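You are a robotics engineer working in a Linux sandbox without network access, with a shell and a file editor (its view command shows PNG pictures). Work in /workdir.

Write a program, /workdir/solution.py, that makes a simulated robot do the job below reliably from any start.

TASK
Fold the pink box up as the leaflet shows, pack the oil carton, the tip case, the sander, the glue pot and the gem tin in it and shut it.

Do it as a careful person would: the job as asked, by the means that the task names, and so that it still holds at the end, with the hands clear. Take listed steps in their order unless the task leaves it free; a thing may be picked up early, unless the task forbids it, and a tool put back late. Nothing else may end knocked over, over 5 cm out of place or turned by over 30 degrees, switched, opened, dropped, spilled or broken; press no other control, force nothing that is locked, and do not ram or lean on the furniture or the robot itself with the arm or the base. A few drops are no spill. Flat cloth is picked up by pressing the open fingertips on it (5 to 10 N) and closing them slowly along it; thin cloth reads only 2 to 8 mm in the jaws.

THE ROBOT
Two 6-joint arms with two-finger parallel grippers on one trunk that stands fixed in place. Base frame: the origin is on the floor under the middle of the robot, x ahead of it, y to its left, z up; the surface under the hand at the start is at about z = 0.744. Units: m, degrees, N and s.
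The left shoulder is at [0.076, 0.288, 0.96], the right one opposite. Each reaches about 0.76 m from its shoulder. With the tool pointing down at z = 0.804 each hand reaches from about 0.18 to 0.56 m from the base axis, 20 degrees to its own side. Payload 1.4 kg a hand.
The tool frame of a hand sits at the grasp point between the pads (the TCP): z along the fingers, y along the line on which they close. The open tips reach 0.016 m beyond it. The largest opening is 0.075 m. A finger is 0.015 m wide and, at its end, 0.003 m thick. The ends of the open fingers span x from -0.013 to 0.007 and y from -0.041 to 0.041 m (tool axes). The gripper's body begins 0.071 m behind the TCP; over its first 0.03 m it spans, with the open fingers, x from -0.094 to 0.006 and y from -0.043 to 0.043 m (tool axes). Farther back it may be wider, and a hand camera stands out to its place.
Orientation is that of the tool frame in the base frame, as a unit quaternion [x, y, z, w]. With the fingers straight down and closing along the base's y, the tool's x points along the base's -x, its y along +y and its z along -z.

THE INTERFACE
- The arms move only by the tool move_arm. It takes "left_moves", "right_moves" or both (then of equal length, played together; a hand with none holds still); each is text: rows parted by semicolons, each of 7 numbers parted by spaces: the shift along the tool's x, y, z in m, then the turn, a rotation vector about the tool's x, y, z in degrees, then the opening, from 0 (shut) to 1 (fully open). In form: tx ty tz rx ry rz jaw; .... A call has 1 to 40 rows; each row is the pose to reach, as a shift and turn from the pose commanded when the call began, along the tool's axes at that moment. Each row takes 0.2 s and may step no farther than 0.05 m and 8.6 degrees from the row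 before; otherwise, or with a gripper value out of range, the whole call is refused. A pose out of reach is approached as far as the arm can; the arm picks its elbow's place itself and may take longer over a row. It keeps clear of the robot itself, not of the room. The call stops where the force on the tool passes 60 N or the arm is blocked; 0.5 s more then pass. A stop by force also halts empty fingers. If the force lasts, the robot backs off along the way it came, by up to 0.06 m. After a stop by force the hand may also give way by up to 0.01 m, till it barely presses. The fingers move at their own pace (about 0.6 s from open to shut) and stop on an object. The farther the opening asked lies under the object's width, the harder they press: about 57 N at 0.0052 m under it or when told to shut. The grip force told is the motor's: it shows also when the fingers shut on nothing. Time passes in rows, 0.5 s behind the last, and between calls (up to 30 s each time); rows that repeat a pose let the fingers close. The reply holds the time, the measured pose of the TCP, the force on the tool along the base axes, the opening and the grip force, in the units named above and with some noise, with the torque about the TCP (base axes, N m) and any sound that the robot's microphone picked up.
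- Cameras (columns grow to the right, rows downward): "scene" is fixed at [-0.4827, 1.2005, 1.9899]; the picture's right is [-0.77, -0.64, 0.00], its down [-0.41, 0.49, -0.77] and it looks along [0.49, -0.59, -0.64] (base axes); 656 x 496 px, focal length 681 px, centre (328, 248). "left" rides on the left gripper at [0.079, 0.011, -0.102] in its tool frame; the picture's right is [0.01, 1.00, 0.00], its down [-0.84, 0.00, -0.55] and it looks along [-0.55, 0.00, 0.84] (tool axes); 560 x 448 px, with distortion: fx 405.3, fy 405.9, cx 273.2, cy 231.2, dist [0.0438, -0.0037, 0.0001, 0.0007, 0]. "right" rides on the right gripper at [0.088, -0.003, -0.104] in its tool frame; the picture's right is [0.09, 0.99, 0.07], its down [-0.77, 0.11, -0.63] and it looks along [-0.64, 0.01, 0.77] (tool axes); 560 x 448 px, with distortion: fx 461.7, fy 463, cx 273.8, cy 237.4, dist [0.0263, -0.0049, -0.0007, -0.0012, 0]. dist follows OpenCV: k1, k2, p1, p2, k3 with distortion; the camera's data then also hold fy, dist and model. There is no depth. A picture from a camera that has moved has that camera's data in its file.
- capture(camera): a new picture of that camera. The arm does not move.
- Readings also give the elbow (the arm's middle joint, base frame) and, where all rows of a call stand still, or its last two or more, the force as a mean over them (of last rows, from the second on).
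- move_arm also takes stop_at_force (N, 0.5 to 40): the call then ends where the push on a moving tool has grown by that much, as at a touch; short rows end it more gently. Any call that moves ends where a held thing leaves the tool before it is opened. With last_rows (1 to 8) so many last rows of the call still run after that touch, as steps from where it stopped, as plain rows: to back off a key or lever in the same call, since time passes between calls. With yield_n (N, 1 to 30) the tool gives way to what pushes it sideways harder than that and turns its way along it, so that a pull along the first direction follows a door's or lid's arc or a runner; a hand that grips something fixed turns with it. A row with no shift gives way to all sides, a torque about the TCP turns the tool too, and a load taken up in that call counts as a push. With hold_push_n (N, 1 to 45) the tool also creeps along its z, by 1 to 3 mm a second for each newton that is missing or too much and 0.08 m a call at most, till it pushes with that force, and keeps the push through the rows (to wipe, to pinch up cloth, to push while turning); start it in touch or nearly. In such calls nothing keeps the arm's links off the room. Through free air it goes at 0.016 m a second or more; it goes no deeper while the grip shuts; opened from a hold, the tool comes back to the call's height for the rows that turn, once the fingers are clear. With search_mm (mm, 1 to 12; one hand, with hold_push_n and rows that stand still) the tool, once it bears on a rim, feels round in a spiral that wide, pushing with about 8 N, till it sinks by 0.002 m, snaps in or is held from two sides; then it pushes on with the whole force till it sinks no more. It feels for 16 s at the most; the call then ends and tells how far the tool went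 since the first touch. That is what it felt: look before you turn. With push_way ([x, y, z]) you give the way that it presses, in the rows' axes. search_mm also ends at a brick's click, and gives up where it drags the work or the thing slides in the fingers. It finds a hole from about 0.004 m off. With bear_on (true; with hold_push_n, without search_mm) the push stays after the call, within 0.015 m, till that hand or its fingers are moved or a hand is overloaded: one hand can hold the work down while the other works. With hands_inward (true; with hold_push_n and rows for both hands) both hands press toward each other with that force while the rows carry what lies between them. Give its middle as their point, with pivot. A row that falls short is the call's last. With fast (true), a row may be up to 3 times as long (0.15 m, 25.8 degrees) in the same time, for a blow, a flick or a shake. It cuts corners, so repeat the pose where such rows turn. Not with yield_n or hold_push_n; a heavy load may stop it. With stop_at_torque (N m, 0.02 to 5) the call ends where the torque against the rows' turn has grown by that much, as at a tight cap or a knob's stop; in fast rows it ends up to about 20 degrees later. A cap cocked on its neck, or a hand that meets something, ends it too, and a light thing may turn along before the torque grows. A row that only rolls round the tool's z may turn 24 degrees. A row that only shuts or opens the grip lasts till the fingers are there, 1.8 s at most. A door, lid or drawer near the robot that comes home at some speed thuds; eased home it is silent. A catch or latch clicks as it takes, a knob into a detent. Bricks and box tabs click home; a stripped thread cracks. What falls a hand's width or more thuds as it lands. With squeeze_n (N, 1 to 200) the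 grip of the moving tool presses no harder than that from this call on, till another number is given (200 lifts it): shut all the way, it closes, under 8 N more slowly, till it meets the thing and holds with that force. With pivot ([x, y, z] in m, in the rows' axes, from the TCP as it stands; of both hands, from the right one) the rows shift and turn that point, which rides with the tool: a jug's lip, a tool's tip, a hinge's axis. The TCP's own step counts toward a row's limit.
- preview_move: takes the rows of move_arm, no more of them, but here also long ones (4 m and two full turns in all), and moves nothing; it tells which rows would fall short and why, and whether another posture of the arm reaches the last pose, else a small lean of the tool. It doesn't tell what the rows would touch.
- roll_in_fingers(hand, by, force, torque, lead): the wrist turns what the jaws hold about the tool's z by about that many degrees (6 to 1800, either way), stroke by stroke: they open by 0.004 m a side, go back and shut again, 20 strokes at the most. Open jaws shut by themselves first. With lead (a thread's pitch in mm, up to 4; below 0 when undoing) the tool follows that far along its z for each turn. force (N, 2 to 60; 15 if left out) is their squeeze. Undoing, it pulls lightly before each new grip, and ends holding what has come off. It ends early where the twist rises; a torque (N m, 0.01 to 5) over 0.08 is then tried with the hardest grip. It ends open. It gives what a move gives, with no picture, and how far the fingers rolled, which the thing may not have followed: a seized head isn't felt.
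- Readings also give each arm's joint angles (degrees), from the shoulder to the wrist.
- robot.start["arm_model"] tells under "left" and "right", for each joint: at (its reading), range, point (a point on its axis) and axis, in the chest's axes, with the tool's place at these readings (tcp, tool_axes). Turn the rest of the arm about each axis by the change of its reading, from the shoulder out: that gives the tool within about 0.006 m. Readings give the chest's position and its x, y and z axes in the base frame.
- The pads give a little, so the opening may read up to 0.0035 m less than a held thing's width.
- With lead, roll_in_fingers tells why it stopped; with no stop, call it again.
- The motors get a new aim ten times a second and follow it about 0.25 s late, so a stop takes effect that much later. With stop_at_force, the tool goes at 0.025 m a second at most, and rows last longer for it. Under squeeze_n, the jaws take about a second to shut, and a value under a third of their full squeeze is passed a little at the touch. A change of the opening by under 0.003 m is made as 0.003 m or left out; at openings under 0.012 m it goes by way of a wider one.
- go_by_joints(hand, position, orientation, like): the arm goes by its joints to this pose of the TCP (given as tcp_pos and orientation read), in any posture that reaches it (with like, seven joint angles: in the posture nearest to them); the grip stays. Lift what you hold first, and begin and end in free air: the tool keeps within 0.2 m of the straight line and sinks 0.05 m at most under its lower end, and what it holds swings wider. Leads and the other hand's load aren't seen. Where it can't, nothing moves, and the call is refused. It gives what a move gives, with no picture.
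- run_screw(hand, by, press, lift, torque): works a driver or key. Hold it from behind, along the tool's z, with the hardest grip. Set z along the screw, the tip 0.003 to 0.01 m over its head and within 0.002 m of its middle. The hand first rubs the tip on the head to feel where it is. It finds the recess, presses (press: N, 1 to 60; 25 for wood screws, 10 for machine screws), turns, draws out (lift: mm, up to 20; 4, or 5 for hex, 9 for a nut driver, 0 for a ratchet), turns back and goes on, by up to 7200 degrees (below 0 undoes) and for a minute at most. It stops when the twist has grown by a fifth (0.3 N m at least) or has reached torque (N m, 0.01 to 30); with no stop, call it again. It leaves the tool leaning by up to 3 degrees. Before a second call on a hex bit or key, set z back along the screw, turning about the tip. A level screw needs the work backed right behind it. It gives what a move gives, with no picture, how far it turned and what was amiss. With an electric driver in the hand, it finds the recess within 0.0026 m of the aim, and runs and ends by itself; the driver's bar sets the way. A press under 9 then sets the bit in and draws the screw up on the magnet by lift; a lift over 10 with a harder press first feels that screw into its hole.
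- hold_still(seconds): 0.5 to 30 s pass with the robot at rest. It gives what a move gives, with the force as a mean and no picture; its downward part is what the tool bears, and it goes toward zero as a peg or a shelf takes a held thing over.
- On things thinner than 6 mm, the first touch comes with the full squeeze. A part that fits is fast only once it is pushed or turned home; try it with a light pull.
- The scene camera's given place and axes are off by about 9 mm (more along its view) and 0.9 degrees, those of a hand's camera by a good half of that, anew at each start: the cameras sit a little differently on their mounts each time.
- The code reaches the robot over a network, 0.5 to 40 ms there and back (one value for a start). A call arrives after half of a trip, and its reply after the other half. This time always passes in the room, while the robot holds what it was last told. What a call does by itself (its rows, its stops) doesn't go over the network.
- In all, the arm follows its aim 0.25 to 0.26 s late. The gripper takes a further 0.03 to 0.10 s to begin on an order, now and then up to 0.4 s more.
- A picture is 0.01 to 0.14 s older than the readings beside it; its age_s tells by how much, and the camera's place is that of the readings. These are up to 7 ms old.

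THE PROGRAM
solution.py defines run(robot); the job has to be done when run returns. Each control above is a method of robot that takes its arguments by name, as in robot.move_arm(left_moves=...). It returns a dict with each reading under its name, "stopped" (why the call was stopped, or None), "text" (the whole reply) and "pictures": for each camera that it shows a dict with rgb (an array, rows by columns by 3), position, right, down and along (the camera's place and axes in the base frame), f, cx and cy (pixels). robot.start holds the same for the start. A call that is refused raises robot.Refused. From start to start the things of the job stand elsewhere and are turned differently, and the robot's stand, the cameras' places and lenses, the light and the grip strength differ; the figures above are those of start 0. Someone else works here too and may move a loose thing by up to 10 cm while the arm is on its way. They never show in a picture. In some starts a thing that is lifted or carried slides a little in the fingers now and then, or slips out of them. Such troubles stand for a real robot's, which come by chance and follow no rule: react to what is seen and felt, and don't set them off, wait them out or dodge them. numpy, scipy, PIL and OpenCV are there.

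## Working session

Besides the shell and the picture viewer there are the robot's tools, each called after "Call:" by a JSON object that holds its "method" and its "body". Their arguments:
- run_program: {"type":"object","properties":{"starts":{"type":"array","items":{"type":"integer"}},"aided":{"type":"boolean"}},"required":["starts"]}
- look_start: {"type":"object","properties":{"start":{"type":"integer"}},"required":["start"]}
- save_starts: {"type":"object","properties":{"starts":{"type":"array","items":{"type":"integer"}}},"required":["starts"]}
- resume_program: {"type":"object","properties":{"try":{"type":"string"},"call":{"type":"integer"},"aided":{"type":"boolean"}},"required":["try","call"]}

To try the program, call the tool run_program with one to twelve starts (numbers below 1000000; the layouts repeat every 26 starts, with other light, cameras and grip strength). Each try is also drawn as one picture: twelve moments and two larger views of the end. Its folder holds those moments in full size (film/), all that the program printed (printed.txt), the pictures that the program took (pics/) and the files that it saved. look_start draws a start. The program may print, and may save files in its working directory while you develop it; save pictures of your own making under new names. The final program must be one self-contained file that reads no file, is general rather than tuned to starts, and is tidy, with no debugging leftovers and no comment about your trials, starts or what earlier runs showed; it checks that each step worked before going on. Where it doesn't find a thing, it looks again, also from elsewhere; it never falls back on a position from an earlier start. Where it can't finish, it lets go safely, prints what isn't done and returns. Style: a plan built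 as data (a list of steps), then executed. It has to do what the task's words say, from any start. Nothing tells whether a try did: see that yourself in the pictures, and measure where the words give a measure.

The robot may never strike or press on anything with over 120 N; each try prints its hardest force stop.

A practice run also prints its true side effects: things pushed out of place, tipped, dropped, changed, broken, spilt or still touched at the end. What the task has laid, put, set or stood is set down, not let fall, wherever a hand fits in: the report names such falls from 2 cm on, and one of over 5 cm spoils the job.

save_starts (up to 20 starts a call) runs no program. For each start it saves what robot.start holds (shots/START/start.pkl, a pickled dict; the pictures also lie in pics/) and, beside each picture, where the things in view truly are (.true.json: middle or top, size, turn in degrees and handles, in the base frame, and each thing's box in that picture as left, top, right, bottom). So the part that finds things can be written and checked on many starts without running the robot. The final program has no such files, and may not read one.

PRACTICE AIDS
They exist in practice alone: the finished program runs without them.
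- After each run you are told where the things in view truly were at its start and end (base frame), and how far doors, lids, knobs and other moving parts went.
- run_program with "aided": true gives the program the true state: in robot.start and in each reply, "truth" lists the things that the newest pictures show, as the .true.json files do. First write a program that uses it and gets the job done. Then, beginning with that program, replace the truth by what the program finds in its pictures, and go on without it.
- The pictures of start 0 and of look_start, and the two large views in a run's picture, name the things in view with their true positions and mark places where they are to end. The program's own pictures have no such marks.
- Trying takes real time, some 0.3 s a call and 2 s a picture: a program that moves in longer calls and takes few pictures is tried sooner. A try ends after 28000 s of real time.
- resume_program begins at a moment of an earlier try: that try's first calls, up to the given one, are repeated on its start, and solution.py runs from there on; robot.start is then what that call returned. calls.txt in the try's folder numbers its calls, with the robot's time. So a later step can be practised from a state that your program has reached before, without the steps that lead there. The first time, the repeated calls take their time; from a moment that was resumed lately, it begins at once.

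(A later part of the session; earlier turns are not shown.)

```bash
cd /workdir && wc -l src/* && cat src/k_fold.py
```

```text
    66 src/a_head.py
   109 src/b_arm.py
   189 src/c_rig.py
   140 src/d_box.py
   148 src/e_plan.py
   107 src/f_view.py
   173 src/g_eyes.py
   166 src/h_find.py
   210 src/i_strokes.py
   134 src/j_job.py
   304 src/k_fold.py
   131 src/l_pack.py
    76 src/m_shut.py
    46 src/z_run.py
  1999 total


MIDDLE = [(u, v, 0) for u in (-40, 0, 40) for v in (-60, -30, 0, 30, 60)]  # places to pin the floor


def survey(job, _):
    """Find the blank and what stands around it, and learn the cameras' errors from its outline."""
    eyes, planner = job.eyes, job.planner
    views = [eyes.take("scene")]
    planner.obstacles |= find_leaflet(views, TABLE) or {}
    for swing, x in ((-20, 0.42), (-60, 0.5)):
        views += job.pictures([(x, 0.15, TABLE), (x, -0.2, TABLE)], swing, 65)
    blank = find_blank(views, TABLE)
    if not blank:
        raise Failed("no blank in sight")
    job.box = blank
    for shots in (((0, 60), (35, 75), (-35, 75)), ((45, 50), (-45, 50))):
        close = [view for shot in shots for view in job.pictures([job.box.origin] * 2, *shot)]
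        if not job.adopt(*eyes.fit(close, job.box, reaches=(40, 30, 20, 12, 8, 5, 3, 3))):
            raise Failed("the blank's outline is unclear")
        eyes.learn_levels(close, job.box)
        views += close
    for hand in HANDS:
        eyes.see_fingertips(hand, [view for view in views if view.camera == hand])
    job.look()
    for view in views:
        eyes.seat(view, eyes.known[eyes.errors(view.camera)])
        eyes.tint(view)
    board, leaflet = find_board(views, planner.table), find_leaflet(views[::3][:3], planner.table)
    if not board or not leaflet:
        raise Failed("board or leaflet not in sight")
    planner.obstacles = {"board": board, **leaflet, **find_towel(views, job.box)}
    job.front = job.box.rim[:, 0].min()
    return True


def catch_side(job, side):
    """Catch a flat side's edge with a fingertip and prise it up. Each stroke lets the next get deeper under it."""
    def rows(tilt, push):
        return [Row((-58, 50), tilt, 45), Row((-58, 13), tilt, 45), Row((-58, 0), tilt, 45, (0, -3.5)),
                Row((-50, 0), tilt, 45, (1, -0.7)), Row((-46, 0), tilt, 45, (2.5, -0.7)),
                Row((-46, 0), tilt, 45, (5, -2)), Row((-46, 0), tilt, 45, (push, -4)),
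                *(Row((-46, rise), tilt, 45, (push, 0)) for rise in (11, 18, 25, 32)),
                Row((-39, 24), tilt, 45), Row((-68, 34), 25, 45)]

    def draft(box, hand):
        stroke = across(hand, box, name, rows(8, 16) + rows(22, 15), (), (-20, -10, 0, 10, 20))
        hold = pinning(OTHER[hand], box, len(stroke.aims), 26, np.outer((-60, -40, -20, 10), PANELS[name].way))
        hold.aims = [replace(pin, force=pin.force - 0.5 * (1 - Z) * aim.force) for pin, aim in zip(hold.aims, stroke.aims)]
        return [box] * len(stroke.aims), [stroke, hold]

    name = side + " side"
    if job.box.angles[name] > 20:
        return True
    with job.holding(draft, (0.37, 0.07, 0)) as (hand, way, hold):
        planned = job.box
        for _ in range(4):
            part = slice(0, 13) if job.box.angles[name] < 2 else slice(13, 26)
            aims = [aim.carried(planned, job.box) for aim in way[part]]
            job.rig.move({hand: aims[:3]}, 0.06)
            level = (job.rig.where(hand) - aims[2].at) * Z
            job.rig.move({hand: [replace(aim, at=aim.at + level) for aim in aims[3:]], OTHER[hand]: hold[part][3:]}, rows=3)
            job.glance(name)
            if job.box.angles[name] > 20:
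                break
    job.look(name)
    return job.box.angles[name] > 20


def catch_early(job, side):
    """The right side is easier to catch while the left lies flat, unless the blank must first be turned."""
    return abs(job.box.turn) > 50 or catch_side(job, side)


def sweep_side(job, name):
    """Push a raised side well past upright and keep it there, so that it springs back to upright."""
    def arc(angle, push=0, radius=36.5):
        place, normal = riding([angle], [radius], 4)
        return Row(place, 30, 0, push * normal)

    def draft(box, hand):
        rows = [Row((-66, 60), 30), Row((-62, 6), 30), arc(15), *(arc(angle, 5) for angle in (45, 70, 90, 110, 130)),
                arc(148, 15), *(arc(angle, 0, 38.5) for angle in (135, 110, 90, 70)), Row((-25, 90), 30)]
        boxes = [box.folded({name: angle}) for angle in [box.angles[name]] * 4 + [70, 90, 110, 130, 148, 135, 110, 90, 85, 85]]
        return boxes, [across(hand, box, name, rows, (), range(-30, 31, 10)),
                       pinning(OTHER[hand], box, len(rows), 20, np.outer((10, -20, -50), PANELS[name].way))]

    with job.holding(draft, (0.37, 0.07, 0)) as (hand, way, _):
        job.rig.move({hand: way[:9]}, 0.06)
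        job.rig.wait(8)
        job.rig.move({hand: way[9:]})
    job.box = job.box.folded({name: 85})


def fold_side(job, name):
    ears = [ear for ear in PANELS if PANELS[ear].parent == name]
    if catch_side(job, name.split()[0]):
        sweep_side(job, name)
        job.box = job.box.folded(dict.fromkeys(ears, -12))
        job.look(name, *ears)
    return job.box.angles[name] > 76


def swung(box, name, angles, leans):
    """States of the box with a tab at these angles, and the lid leaning forward by so much more."""
    return [box.folded({name: angle}).nudged([0, 0, 0, 0.65 * lean, 0.35 * lean], BACK) for angle, lean in zip(angles, leans)]


def roll_tab(job, name, peak, station, leans=(0, 0)):
    """Take a tab by its faces and turn it about its crease; the lid may lean at the peak and at the end."""
    now, rest = job.box.angles[name], 0.58 * peak + 2
    angles = [now] * 2 + [*np.linspace(now, peak, 5), (peak + rest) / 2] + [rest] * 3
    leans = [0, 0, *np.linspace(0, leans[0], 5), np.mean(leans)] + [leans[1]] * 3

    def draft(box, hand):
        boxes = swung(box, name, angles, leans)
        return boxes, [gripping(hand, boxes, tab_grip(name), [0.45] * 2 + [0] * 7 + [0.4] * 2),
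                       pinning(OTHER[hand], box, len(boxes), 15, MIDDLE)]

    with job.holding(draft, station) as (hand, way, _):
        job.rig.move({hand: way[:3]}, rows=4)
        job.expect(hand, 0.001, 0.0035, "the fingers missed the " + name)
        job.rig.move({hand: way[3:7]}, 0.06, 4)
        job.rig.wait(peak / 16)
        job.rig.move({hand: way[7:]}, rows=3)
    job.box = job.box.folded({name: rest})


def crimp_tab(job, name, draft, seconds, station):
    """Pinch a half-folded tab flat on its parent, so that it springs back to square."""
    with job.holding(draft, station) as (hand, way, _):
        job.rig.move({hand: way[:3]}, 0.06)
        job.rig.move({hand: way[3:-5]}, 0.06, 2 * seconds)
        job.rig.move({hand: replace(way[-5], jaw=0)}, rows=4 + 5 * seconds)
        both = 0.0033 < job.rig.gap(hand) < 0.007
        job.rig.move({hand: way[-4:]}, rows=2)
    job.box = job.box.folded({name: 90} if both else {})
    job.look(*[name] * (not both))
    return both


def fold_ear(job, name):
    rows = [(12, 14, 0, 0), (12, 14, 0, 0), (0, 12, 1, 0), (0, 6, 1.5, 0), (0, 4, 1.8, 0),
            (0, 0, 0.8, 0), (0, 2, 0, 0), (0, 3, 0, 0), (5, 12, 0, 0), (5, 12, 0, 0)]

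    def draft(box, hand):
        now = min(box.angles[name], 80)
        boxes = [box.folded({name: angle, PANELS[name].parent: side}) for angle, side in zip(
            (now, now, (now + 95) / 2, 95, 125, 150, 140, 110, 80, 80), [85] * 6 + [92] * 4)]
        return boxes, [crimping(hand, boxes, tab_grip(name), rows), pinning(OTHER[hand], box, len(rows), 15, MIDDLE)]

    if job.box.angles[name] < 28:
        roll_tab(job, name, 70, (0.42, 0.07, 10))
        job.look()
    return crimp_tab(job, name, draft, 2, (0.41, 0.07, 5))


def fold_wing(job, name):
    """The lid is floppy: the finger behind it leans it on the other hand, so that it can't slip away."""
    rows = [(12, 10, 0, 36), (12, 10, 0, 36), (-2, 8, 0, 36), (0, 0.1, 0, 36), (0, 0.1, 0.7, 34), (0, 0.1, 1.7, 32),
            (0, 0.1, 3.5, 26), (0, 1, 6, 14), (0, 0, 4, 0), (0, 2, 0, 0), (0, 3, 0, 0), (5, 12, 0, 0), (5, 12, 0, 0)]
    sign = SIGN[name.split()[0]]

    def draft(box, hand):
        now, upright = min(box.angles[name], 80), 90 - sum(box.angles[crease] for crease in BACK)
        boxes = swung(box, name, (now, now, now, now, now / 2 + 43, 86, 103, 125, 150, 140, 110, 94, 94),
                      np.r_[0, 0, 0, np.add([26, 29, 31, 29, 24, 18, 12, 7, 4, 4], upright)])
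        return boxes, [crimping(hand, boxes, Grip(name, [(190, sign * 117, 0)], -125 * sign, 35), rows),
                       propping(OTHER[hand], box.folded(dict.fromkeys(BACK, 45)), boxes[3], len(rows), 18)]

    if job.box.angles[name] < 50:
        roll_tab(job, name, 106, (0.38, 0.08, 5 * sign), (0, 14))
        job.look(*BACK)
    return job.box.angles[name] > 88 or crimp_tab(job, name, draft, 4, (0.36, 0.1, 20 * sign))


def front_draft(rows, box, hand):
    """One hand clamps a side while the other works across the front wall."""
    boxes = [box] * 3 + [box.folded(dict.fromkeys(LOCKED, 90))] * (len(rows) - 3)
    return boxes, [across(hand, box, "front wall", rows, FRONT + FRONT_EARS, range(-45, 46, 15), (-15, 0, 15), (-0.02, 0, 0.02)),
                   clamping(OTHER[hand], boxes, side_grip(OTHER[hand], (10, 0)), 15)]


def raise_front(job):
    """Tip the box by its side to get a fingertip under the front's edge, then sweep that up."""
    def edge(angle, push, depth, tilt):
        return Row(riding([angle], [102.5], 0)[0] + [2 + depth * np.tan(np.radians(tilt)), -depth], tilt, 45, (push, 0))

    rows = [Row((-118, 70), 18, 45), Row((-116, 3), 18, 45), Row((-100, 1), 18, 45, (1, 0)), Row((-95, 1), 18, 45, (3, 0)),
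            edge(12, 6, 18, 18), edge(20, 7, 18, 18), edge(30, 7, 18, 18), edge(45, 4, 18, 18), edge(60, 3, 18, 15),
            edge(75, 2, 20, 15), edge(88, 2, 24, 15), edge(60, 0, 24, 15), edge(35, 0, 15, 15), Row((-100, 100), 15, 45)]
    with job.holding(partial(front_draft, rows), (0.47, 0.08, 0)) as (hand, way, hold):
        job.rig.move({OTHER[hand]: hold[3].shifted(0.04 * Z)}, 0.06)
        job.rig.move({hand: way[:4]}, 0.06, 3)
        job.rig.move({OTHER[hand]: hold[3]}, 0.06)
        job.rig.move({hand: way[4:]}, 0.06, 3)
    job.box = job.box.folded({"front wall": 42})


def lock_front(job):
    """Roll the inner wall over the ears, then pinch and rock the double wall till its tabs click."""
    now = [job.box.angles[name] for name in FRONT]

    def inner(angles, tilt, gap, push, inward=0, off=1.5):
        angles = [angles[0], *np.maximum(angles[1:], now[1:])]
        place, normal = riding(angles, [48, 6.7, 31], off)
        return Row(place - [3 * (sum(angles) < 170), 0], tilt, gap, push * normal + [inward, 0], 1)

    def pinch(tilt, gap=0, push=0, place=(3, 27)):
        return Row(place, tilt, gap, (0, -push), 1)

    first = inner(now, 20, 0, 0, off=20)
    rolling = [replace(first, place=first.place + [-15, 50]), first, inner(now, 20, 0, 1), inner((65, 2, 2), 20, 0, 2),
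               inner((85, 5, 5), 20, 0, 3), inner((91, 14, 12), 20, 0, 5), inner((91, 30, 14), 20, 20, 5),
               inner((91, 50, 12), 20, 40, 4), inner((91, 70, 12), 15, 55, 5, 2), inner((91, 90, 12), 10, 55, 6, 2),
               inner((91, 100, 22), 5, 55, 8, 3)]
    rows = rolling + [pinch(0, place=(10, 27)), pinch(0, place=(5, 27)),
                      pinch(14), pinch(0, push=3), pinch(-18, push=3), pinch(0, 22), pinch(14, 22),
                      pinch(0, 75), pinch(0, 75, place=(3, 90))]
    rig, clicks = job.rig, job.rig.clicks
    with job.holding(partial(front_draft, rows), (0.47, 0.08, 0)) as (hand, way, _):
        extra = 0
        for aim in way[:len(rolling)]:
            extra *= 0.7
            for _ in range(8):
                rig.move({hand: replace(aim, force=aim.force - extra * Z)}, 0.06, 3)
                lag = (rig.where(hand) - aim.at)[2]
                if aim.force[2] > -3.9 or lag < 0.004:
                    break
                extra = min(extra + 400 * lag, 18)
        rig.move({hand: way[-9:-7]}, 0.06, 8)
        for _ in range(5):
            rig.move({hand: way[-7:-2]}, 0.06, 7)
            if rig.clicks > clicks:
                rig.move({hand: way[-7:-2] * 3}, 0.06, 7)  # more rocking squares the wall's top
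                break
        rig.move({hand: way[-2:]}, rows=3)
    return rig.clicks > clicks


def fold_front(job, name):
    if job.box.angles[name] < 25:
        raise_front(job)
        job.look(name)
    if job.box.angles[name] >= 25 and lock_front(job):
        job.achieved.add(name)
        job.box = job.box.folded(dict.fromkeys(LOCKED, 90))
    job.look(*FRONT * (name not in job.achieved))
    return name in job.achieved


def raise_back(job):
    """Lift the tray to get fingertips under a wing, and carry the back wall and the lid up on them."""
    def draft(box, hand):
        lifted = replace(box, origin=box.origin + 0.07 * Z)
        states = [(18, 0), (18, 0), (35, 10), (60, 10), (88, 12), (91, 25), (91, 38), (75, 35), (50, 25), (50, 25)]
        boxes = [box] * 4 + [lifted] * 3 + [box.folded({"back wall": wall, "lid": lid}) for wall, lid in states]
        hold = clamping(OTHER[hand], boxes, front_grip(OTHER[hand]), 12)
        hold.aims[4:8] = [aim.shifted(0) for aim in hold.aims[4:8]]
        stroke = sweeping(hand, [lifted] * 4 + boxes[4:], hand + " wing", [(u, SIGN[hand] * 100, 0) for u in (230, 200)],
                          [0] * 7 + [1, 2, 4, 2, 2, 4, 3, 0, 0, 0], [0.035] * 6 + [0.03] + [0] * 10)
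        for k in (0, 1, 2, 3, 4, -1):
            stroke.aims[k] = backed(stroke.aims[k], 0.07)
        return boxes, [stroke, hold]

    with job.holding(draft, (0.35, 0.1, 0)) as (hand, way, hold):
        job.rig.move({hand: way[4:14], OTHER[hand]: hold[4:14]}, rows=4)
        job.rig.wait(4)
        job.rig.move({hand: way[14:]}, rows=4)
    job.box = job.box.folded({"back wall": 46, "lid": 22})


def crease_lid(job):
    """Take a wing by its edge and bend the lid with it, so that the lid stays upright."""
    def draft(box, hand):
        states = [(55, 40), (55, 65), (52, 88), (50, 48), (50, 48), (50, 48)]
        boxes = [box] * 3 + [box.folded({"back wall": wall, "lid": lid}) for wall, lid in states]
        grip = Grip(hand + " wing", [(u, SIGN[hand] * 105, 0) for u in (215, 235, 195)], -90 * SIGN[hand], touches=("lid",))
        return boxes, [gripping(hand, boxes, grip, [0.6] * 2 + [0] * 5 + [0.4] * 2),
                       clamping(OTHER[hand], boxes, front_grip(OTHER[hand]), 8)]

    with job.holding(draft, (0.37, 0.1, 0)) as (hand, way, _):
        job.rig.move({hand: way[:3]}, rows=4)
        job.expect(hand, 0.001, 0.0035, "the fingers missed the wing")
        job.rig.move({hand: way[3:6]}, 0.06, 4)
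        job.rig.wait(4)
        job.rig.move({hand: way[6:]}, rows=3)
    job.box = job.box.folded({"back wall": 49, "lid": 44})


def fold_back(job, name):
    if job.box.angles[name] < 25:
        raise_back(job)
        job.look(name, "lid")
    if job.box.angles[name] >= 25:
        crease_lid(job)
        job.look(name, "lid")
    return job.box.angles[name] + job.box.angles["lid"] > 78


def fold_flap(job, name):
    roll_tab(job, name, 115, (0.39, 0.1, 5), (-40, 0))
    job.look(*BACK, name)
    return job.box.angles[name] > 45
```

```bash
cd /workdir && cat dev/h.py && cat dev/show.sh dev/sum.sh && ls runs | tail -15
```

```text
# ---------------- dev harness ----------------
import builtins, pickle, time, base64, zlib, traceback
np.set_printoptions(precision=4, suppress=True, linewidth=200)
_f=open('log.txt','w')
def print(*a): builtins.print(*a,file=_f,flush=True)
def S(a,k=1,d=0): return ','.join(('%.'+str(d)+'f')%(x*k) for x in np.ravel(a))
SH={'left side':'LS','right side':'RS','left front ear':'LFE','right front ear':'RFE','left back ear':'LBE','right back ear':'RBE','front wall':'FW','wall top':'WT','inner wall':'IW','back wall':'BW','lid':'LID','left wing':'LW','right wing':'RW','flap':'FL'}
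def tname(n): return n.replace('pink box ','').replace('lid wing','wing').replace('lid flap','flap')
class D: patch=''; rej=0; previews=[]; brief=False; state=None; stop=None; verbose=(); snap=(); step=None; job=None; log=[]; states={}; then=None; tries=None
def plain(o):
    if type(o).__name__ in ('Box','Block','Aim','Good'): return ('@',type(o).__name__,{k:plain(getattr(o,k)) for k in o.__dataclass_fields__})
    if isinstance(o,dict): return {k:plain(v) for k,v in o.items()}
    return o.copy() if isinstance(o,(np.ndarray,set,list)) else o
def fancy(o):
    if isinstance(o,tuple) and len(o)==3 and isinstance(o[0],str) and o[0]=='@': return globals()[o[1]](**fancy(o[2]))
    if isinstance(o,dict): return {k:fancy(v) for k,v in o.items()}
    return o.copy() if isinstance(o,(np.ndarray,set,list)) else o
def getstate(j): return {n:{k:plain(v) for k,v in vars(o).items() if k not in ('rig','eyes','planner','robot','reply','arm','random')} for n,o in dict(j=j,rig=j.rig,eyes=j.eyes,planner=j.planner).items()}
def setstate(j,s):
    for n,o in dict(j=j,rig=j.rig,eyes=j.eyes,planner=j.planner).items(): vars(o).update(fancy(s[n]))
    for h in HANDS: j.rig.arm[h].shift=j.eyes.known[j.eyes.errors(h)][12:15]
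class Spy:
    keys=['t','chest position','chest axes']+[h+'_'+k for h in HANDS for k in 'tcp_pos,orientation,contact_force,ft_torque,gripper_width,grip_force,joint angles,elbow'.split(',')]
    def __init__(s,robot): s.r=robot; s.start=dict(robot.start); s.Refused=robot.Refused; s.last=robot.start; s.T={}; s.n=0; s.when={}; s.moved=0; s.see(robot.start)
    def see(s,r):
        for t in r.get('truth',[]): s.T[tname(t['name'])]=t; s.when[tname(t['name'])]=s.n
    def fresh(s,k): return s.when.get(k,-1)>=s.moved
    def __getattr__(s,n):
        def f(**kw):
            s.n+=1; r=getattr(s.r,n)(**kw)
            if n in ('move_arm','hold_still','go_by_joints'): s.moved=s.n
            s.see(r)
            if n=='capture': D.log.append(dict(n=s.n,h=kw['camera'],pic={k:v for k,v in r['pictures'][kw['camera']].items() if k!='rgb'},truth=r.get('truth'),read={k:v for k,v in s.last.items() if k not in('pictures','truth')},state=getstate(D.job),step=D.step))
            elif n!='preview_move':
                s.last=r
                ex=[l for l in r['text'].split('\n') if l.split(':')[0] not in s.keys and 'joints allow' not in l and 'stops so far' not in l and 'mean force' not in l]
                if ex: print('  !!',s.n,*[e[:110] for e in ex])
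            else: D.rej+='fall short' in r['text']; D.previews.append((dict(D.job.rig.sent),kw,r['text']))
            return r
        return f
def wrapm(cls,name):
    def deco(g):
        f=getattr(cls,name); setattr(cls,name,lambda *a,**k: g(f,*a,**k)); return g
    return deco
SEEN={}
def tangles(sp,est=None):
    out=[]
    for k,a in SH.items():
        t=sp.T[k]['now'] if sp.fresh(k) else None; e=est[k] if est else None
        old=SEEN.get((k,est is None),(0,0))
        if (t is not None and abs(t-old[0])>2.5) or (est and abs(e-old[1])>2.5):
            SEEN[k,est is None]=(old[0] if t is None else t,e); out.append(a+'='+('%.0f/'%e if est else '')+('?' if t is None else '%.0f'%t))
    return ' '.join(out)
@wrapm(Job,'adopt')
def _(f,j,box,share):
    sp=j.rig.robot; t=sp.T.get('pink box'); d=''
    if t and sp.fresh('pink box'): d='d %s,%.1f'%(S(box.origin-t['centre'],1000),wrap(box.turn-t['yaw']-90))+(' tilt%d'%t['tilt'] if t['tilt']>1 else '')
    print('  %s v%d %.2f (%s,%.0f)'%(traceback.extract_stack()[-3].name,len(D.log),share,S(box.origin[:2],1000),box.turn),d,tangles(sp,box.angles)); return f(j,box,share)
@wrapm(Job,'choose')
def _(f,p,boxes,strokes):
    r=f(p,boxes,strokes); D.costs.append(r[0]); return r
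D.costs=[]
@wrapm(Job,'stand')
def _(f,j,draft,*a):
    D.costs=[]; D.rej=0; t=time.process_time(); D.move=getattr(draft,'__qualname__','front').split('.')[0]; print(' >',D.move,'#%d'%j.rig.robot.n); r=f(j,draft,*a); print('  .stand',list(r[2] or '-')[0],S(D.costs[:24],1,1).replace('inf','-'),'rej%d'%D.rej,'%.0fs'%(time.process_time()-t)); return r
D.move=None
@wrapm(Job,'shift')
def _(f,j,goal): print('  shift to',S(goal.origin[:2],1000),'%.0f'%goal.turn); m=D.move; D.move='shift'; f(j,goal); D.move=m
@wrapm(Rig,'move')
def _(f,rig,aims,*a,**k):
    if D.move not in D.verbose: return f(rig,aims,*a,**k)
    W={h:w if isinstance(w,list) else [w] for h,w in aims.items()}; box=D.job.box; B=rot(Z,box.turn); sp=rig.robot
    for i in range(max(map(len,W.values()))):
        f(rig,{h:w[min(i,len(w)-1)] for h,w in W.items()},*a,**k)
        for c in D.snap: sp.capture(camera=list(W)[0] if c=='hand' else c)
        if D.brief: print('    ',S((rig.where(list(W)[0])-rig.aim[list(W)[0]].about(TIP).at)@B,1000),tangles(sp),'\\'); continue
        print('    %d'%sp.n,*['%s %s e%s g%.1f'%(h[0],S((rig.aim[h].about(TIP).at-box.origin)@B,1000),S((rig.where(h,rig.aim[h].point)-rig.aim[h].at)@B,1000),rig.gap(h)*1000) for h in W],tangles(sp))
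@wrapm(Rig,'travel')
def _(f,rig,route,aims):
    f(rig,route,aims)
    for h in aims:
        e=rig.where(h)-rig.aim[h].about(TIP).at
        if np.linalg.norm(e)>0.012: print('  off',h,S(e,1000))
_sight=sight
def sight(j,views):
    seen=_sight(j,views); sp=j.rig.robot; o=[]
    for k,g in seen.items():
        t=sp.T.get(k); b=sp.T.get('pink box')
        o.append(k[:3]+(' %s,%.0f'%(S((g.origin-t['centre'])[:2],1000),0 if g.round else wrap(g.turn-t['yaw'],180)) if t and sp.fresh(k) else ' ('+S(g.origin[:2],1000)+')'))
        if floor_at(j,g.origin)==j.planner.table+CARD: o.append('IN '+S(((g.origin-j.box.origin)@rot(Z,j.box.turn))[:2],1000))
    print('  sight v%d'%len(D.log),*o); return seen
@wrapm(Job,'expect')
def _(f,j,hand,*a):
    if not .0018<j.rig.gap(hand)<.0025: print('    gap %.1f'%(j.rig.gap(hand)*1000),'\\')
    f(j,hand,*a)
@wrapm(Rig,'gap')
def _(f,rig,hand):
    if traceback.extract_stack(limit=3)[0].name=='crimp_tab': print('    gap %.1f'%(f(rig,hand)*1000))
    return f(rig,hand)
@wrapm(Rig,'settle')
def _(f,rig,hand,aims,*a):
    r=f(rig,hand,aims,*a); print('    settle',S(r[-1].at-aims[-1].at,1000),'e',S(rig.where(hand,aims[-1].point)-aims[-1].at,1000),'\\'); return r
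def mark(j): D.states[j.rig.robot.n]=getstate(j)
@wrapm(Job,'look')
def _(f,j,*a,**k): f(j,*a,**k); mark(j)
def run(robot):
    sp=Spy(robot)
    if D.state:
        n,st,start=pickle.loads(zlib.decompress(base64.b85decode(D.state))); sp.n=n; now=sp.start; sp.start=start
    j=D.job=Job(sp)
    if D.state: j.rig.reply=now; setstate(j,st); exec(D.patch)
    try:
        for step in PLAN:
            if step.subject==D.stop: break
            if step.subject in j.achieved: continue
            D.step=step.subject; mark(j); print('==',step.subject,'#%d t%.0f cpu%.0f'%(sp.n,sp.last['t'],time.process_time()))
            if not carry_out(j,replace(step,tries=D.tries or step.tries)): print('GAVE UP',step.subject); j.let_go(); D.then=None; break
        mark(j); print('== end #%d t%.0f cpu%.0f'%(sp.n,sp.last['t'],time.process_time()))
        if D.then: D.then(j); mark(j); print('== then #%d'%sp.n)
    except Exception: print(traceback.format_exc()[-700:])
    start={k:({c:{a:b for a,b in p.items() if a!='rgb'} for c,p in v.items()} if k=='pictures' else v) for k,v in sp.start.items() if k!='truth'}
    pickle.dump(dict(previews=D.previews,log=D.log,states=D.states,start=start),open('log.pkl','wb'))
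cd /workdir; date; N=${1:-$(ls runs | tail -1 | cut -d_ -f1)}; for R in runs/${N}*; do echo "##### $R"; python3 -c "
import re,sys; sys.stdout.write(re.sub(r' *\\\\\n    +',' | ',open('$R/log.txt').read()))" | uniq | grep -v "${2:-zzzz}" | cut -c1-${3:-400}; done
cd /workdir; date; for R in runs/$1*; do echo "## $R"; grep -E '^==|^[a-zA-Z]|!!' $R/log.txt | sed -E 's/^== ([a-z ]+) #([0-9]+) t([0-9]+).*/\1#\2/' | sed -E 's/left /L/; s/right /R/; s/front /F/; s/back /B/' | cut -c1-75 | uniq -c | sed -E 's/^ +1 //; s/^ +//' | tr '\n' ';' | cut -c1-${2:-1100}; echo; done
092_start0
093_start0
094_start17
095_start17
096_start17
097_start27
097_start28
097_start30
097_start32
097_start33
097_start43
097_start44
097_start45
097_start46
097_start50
```

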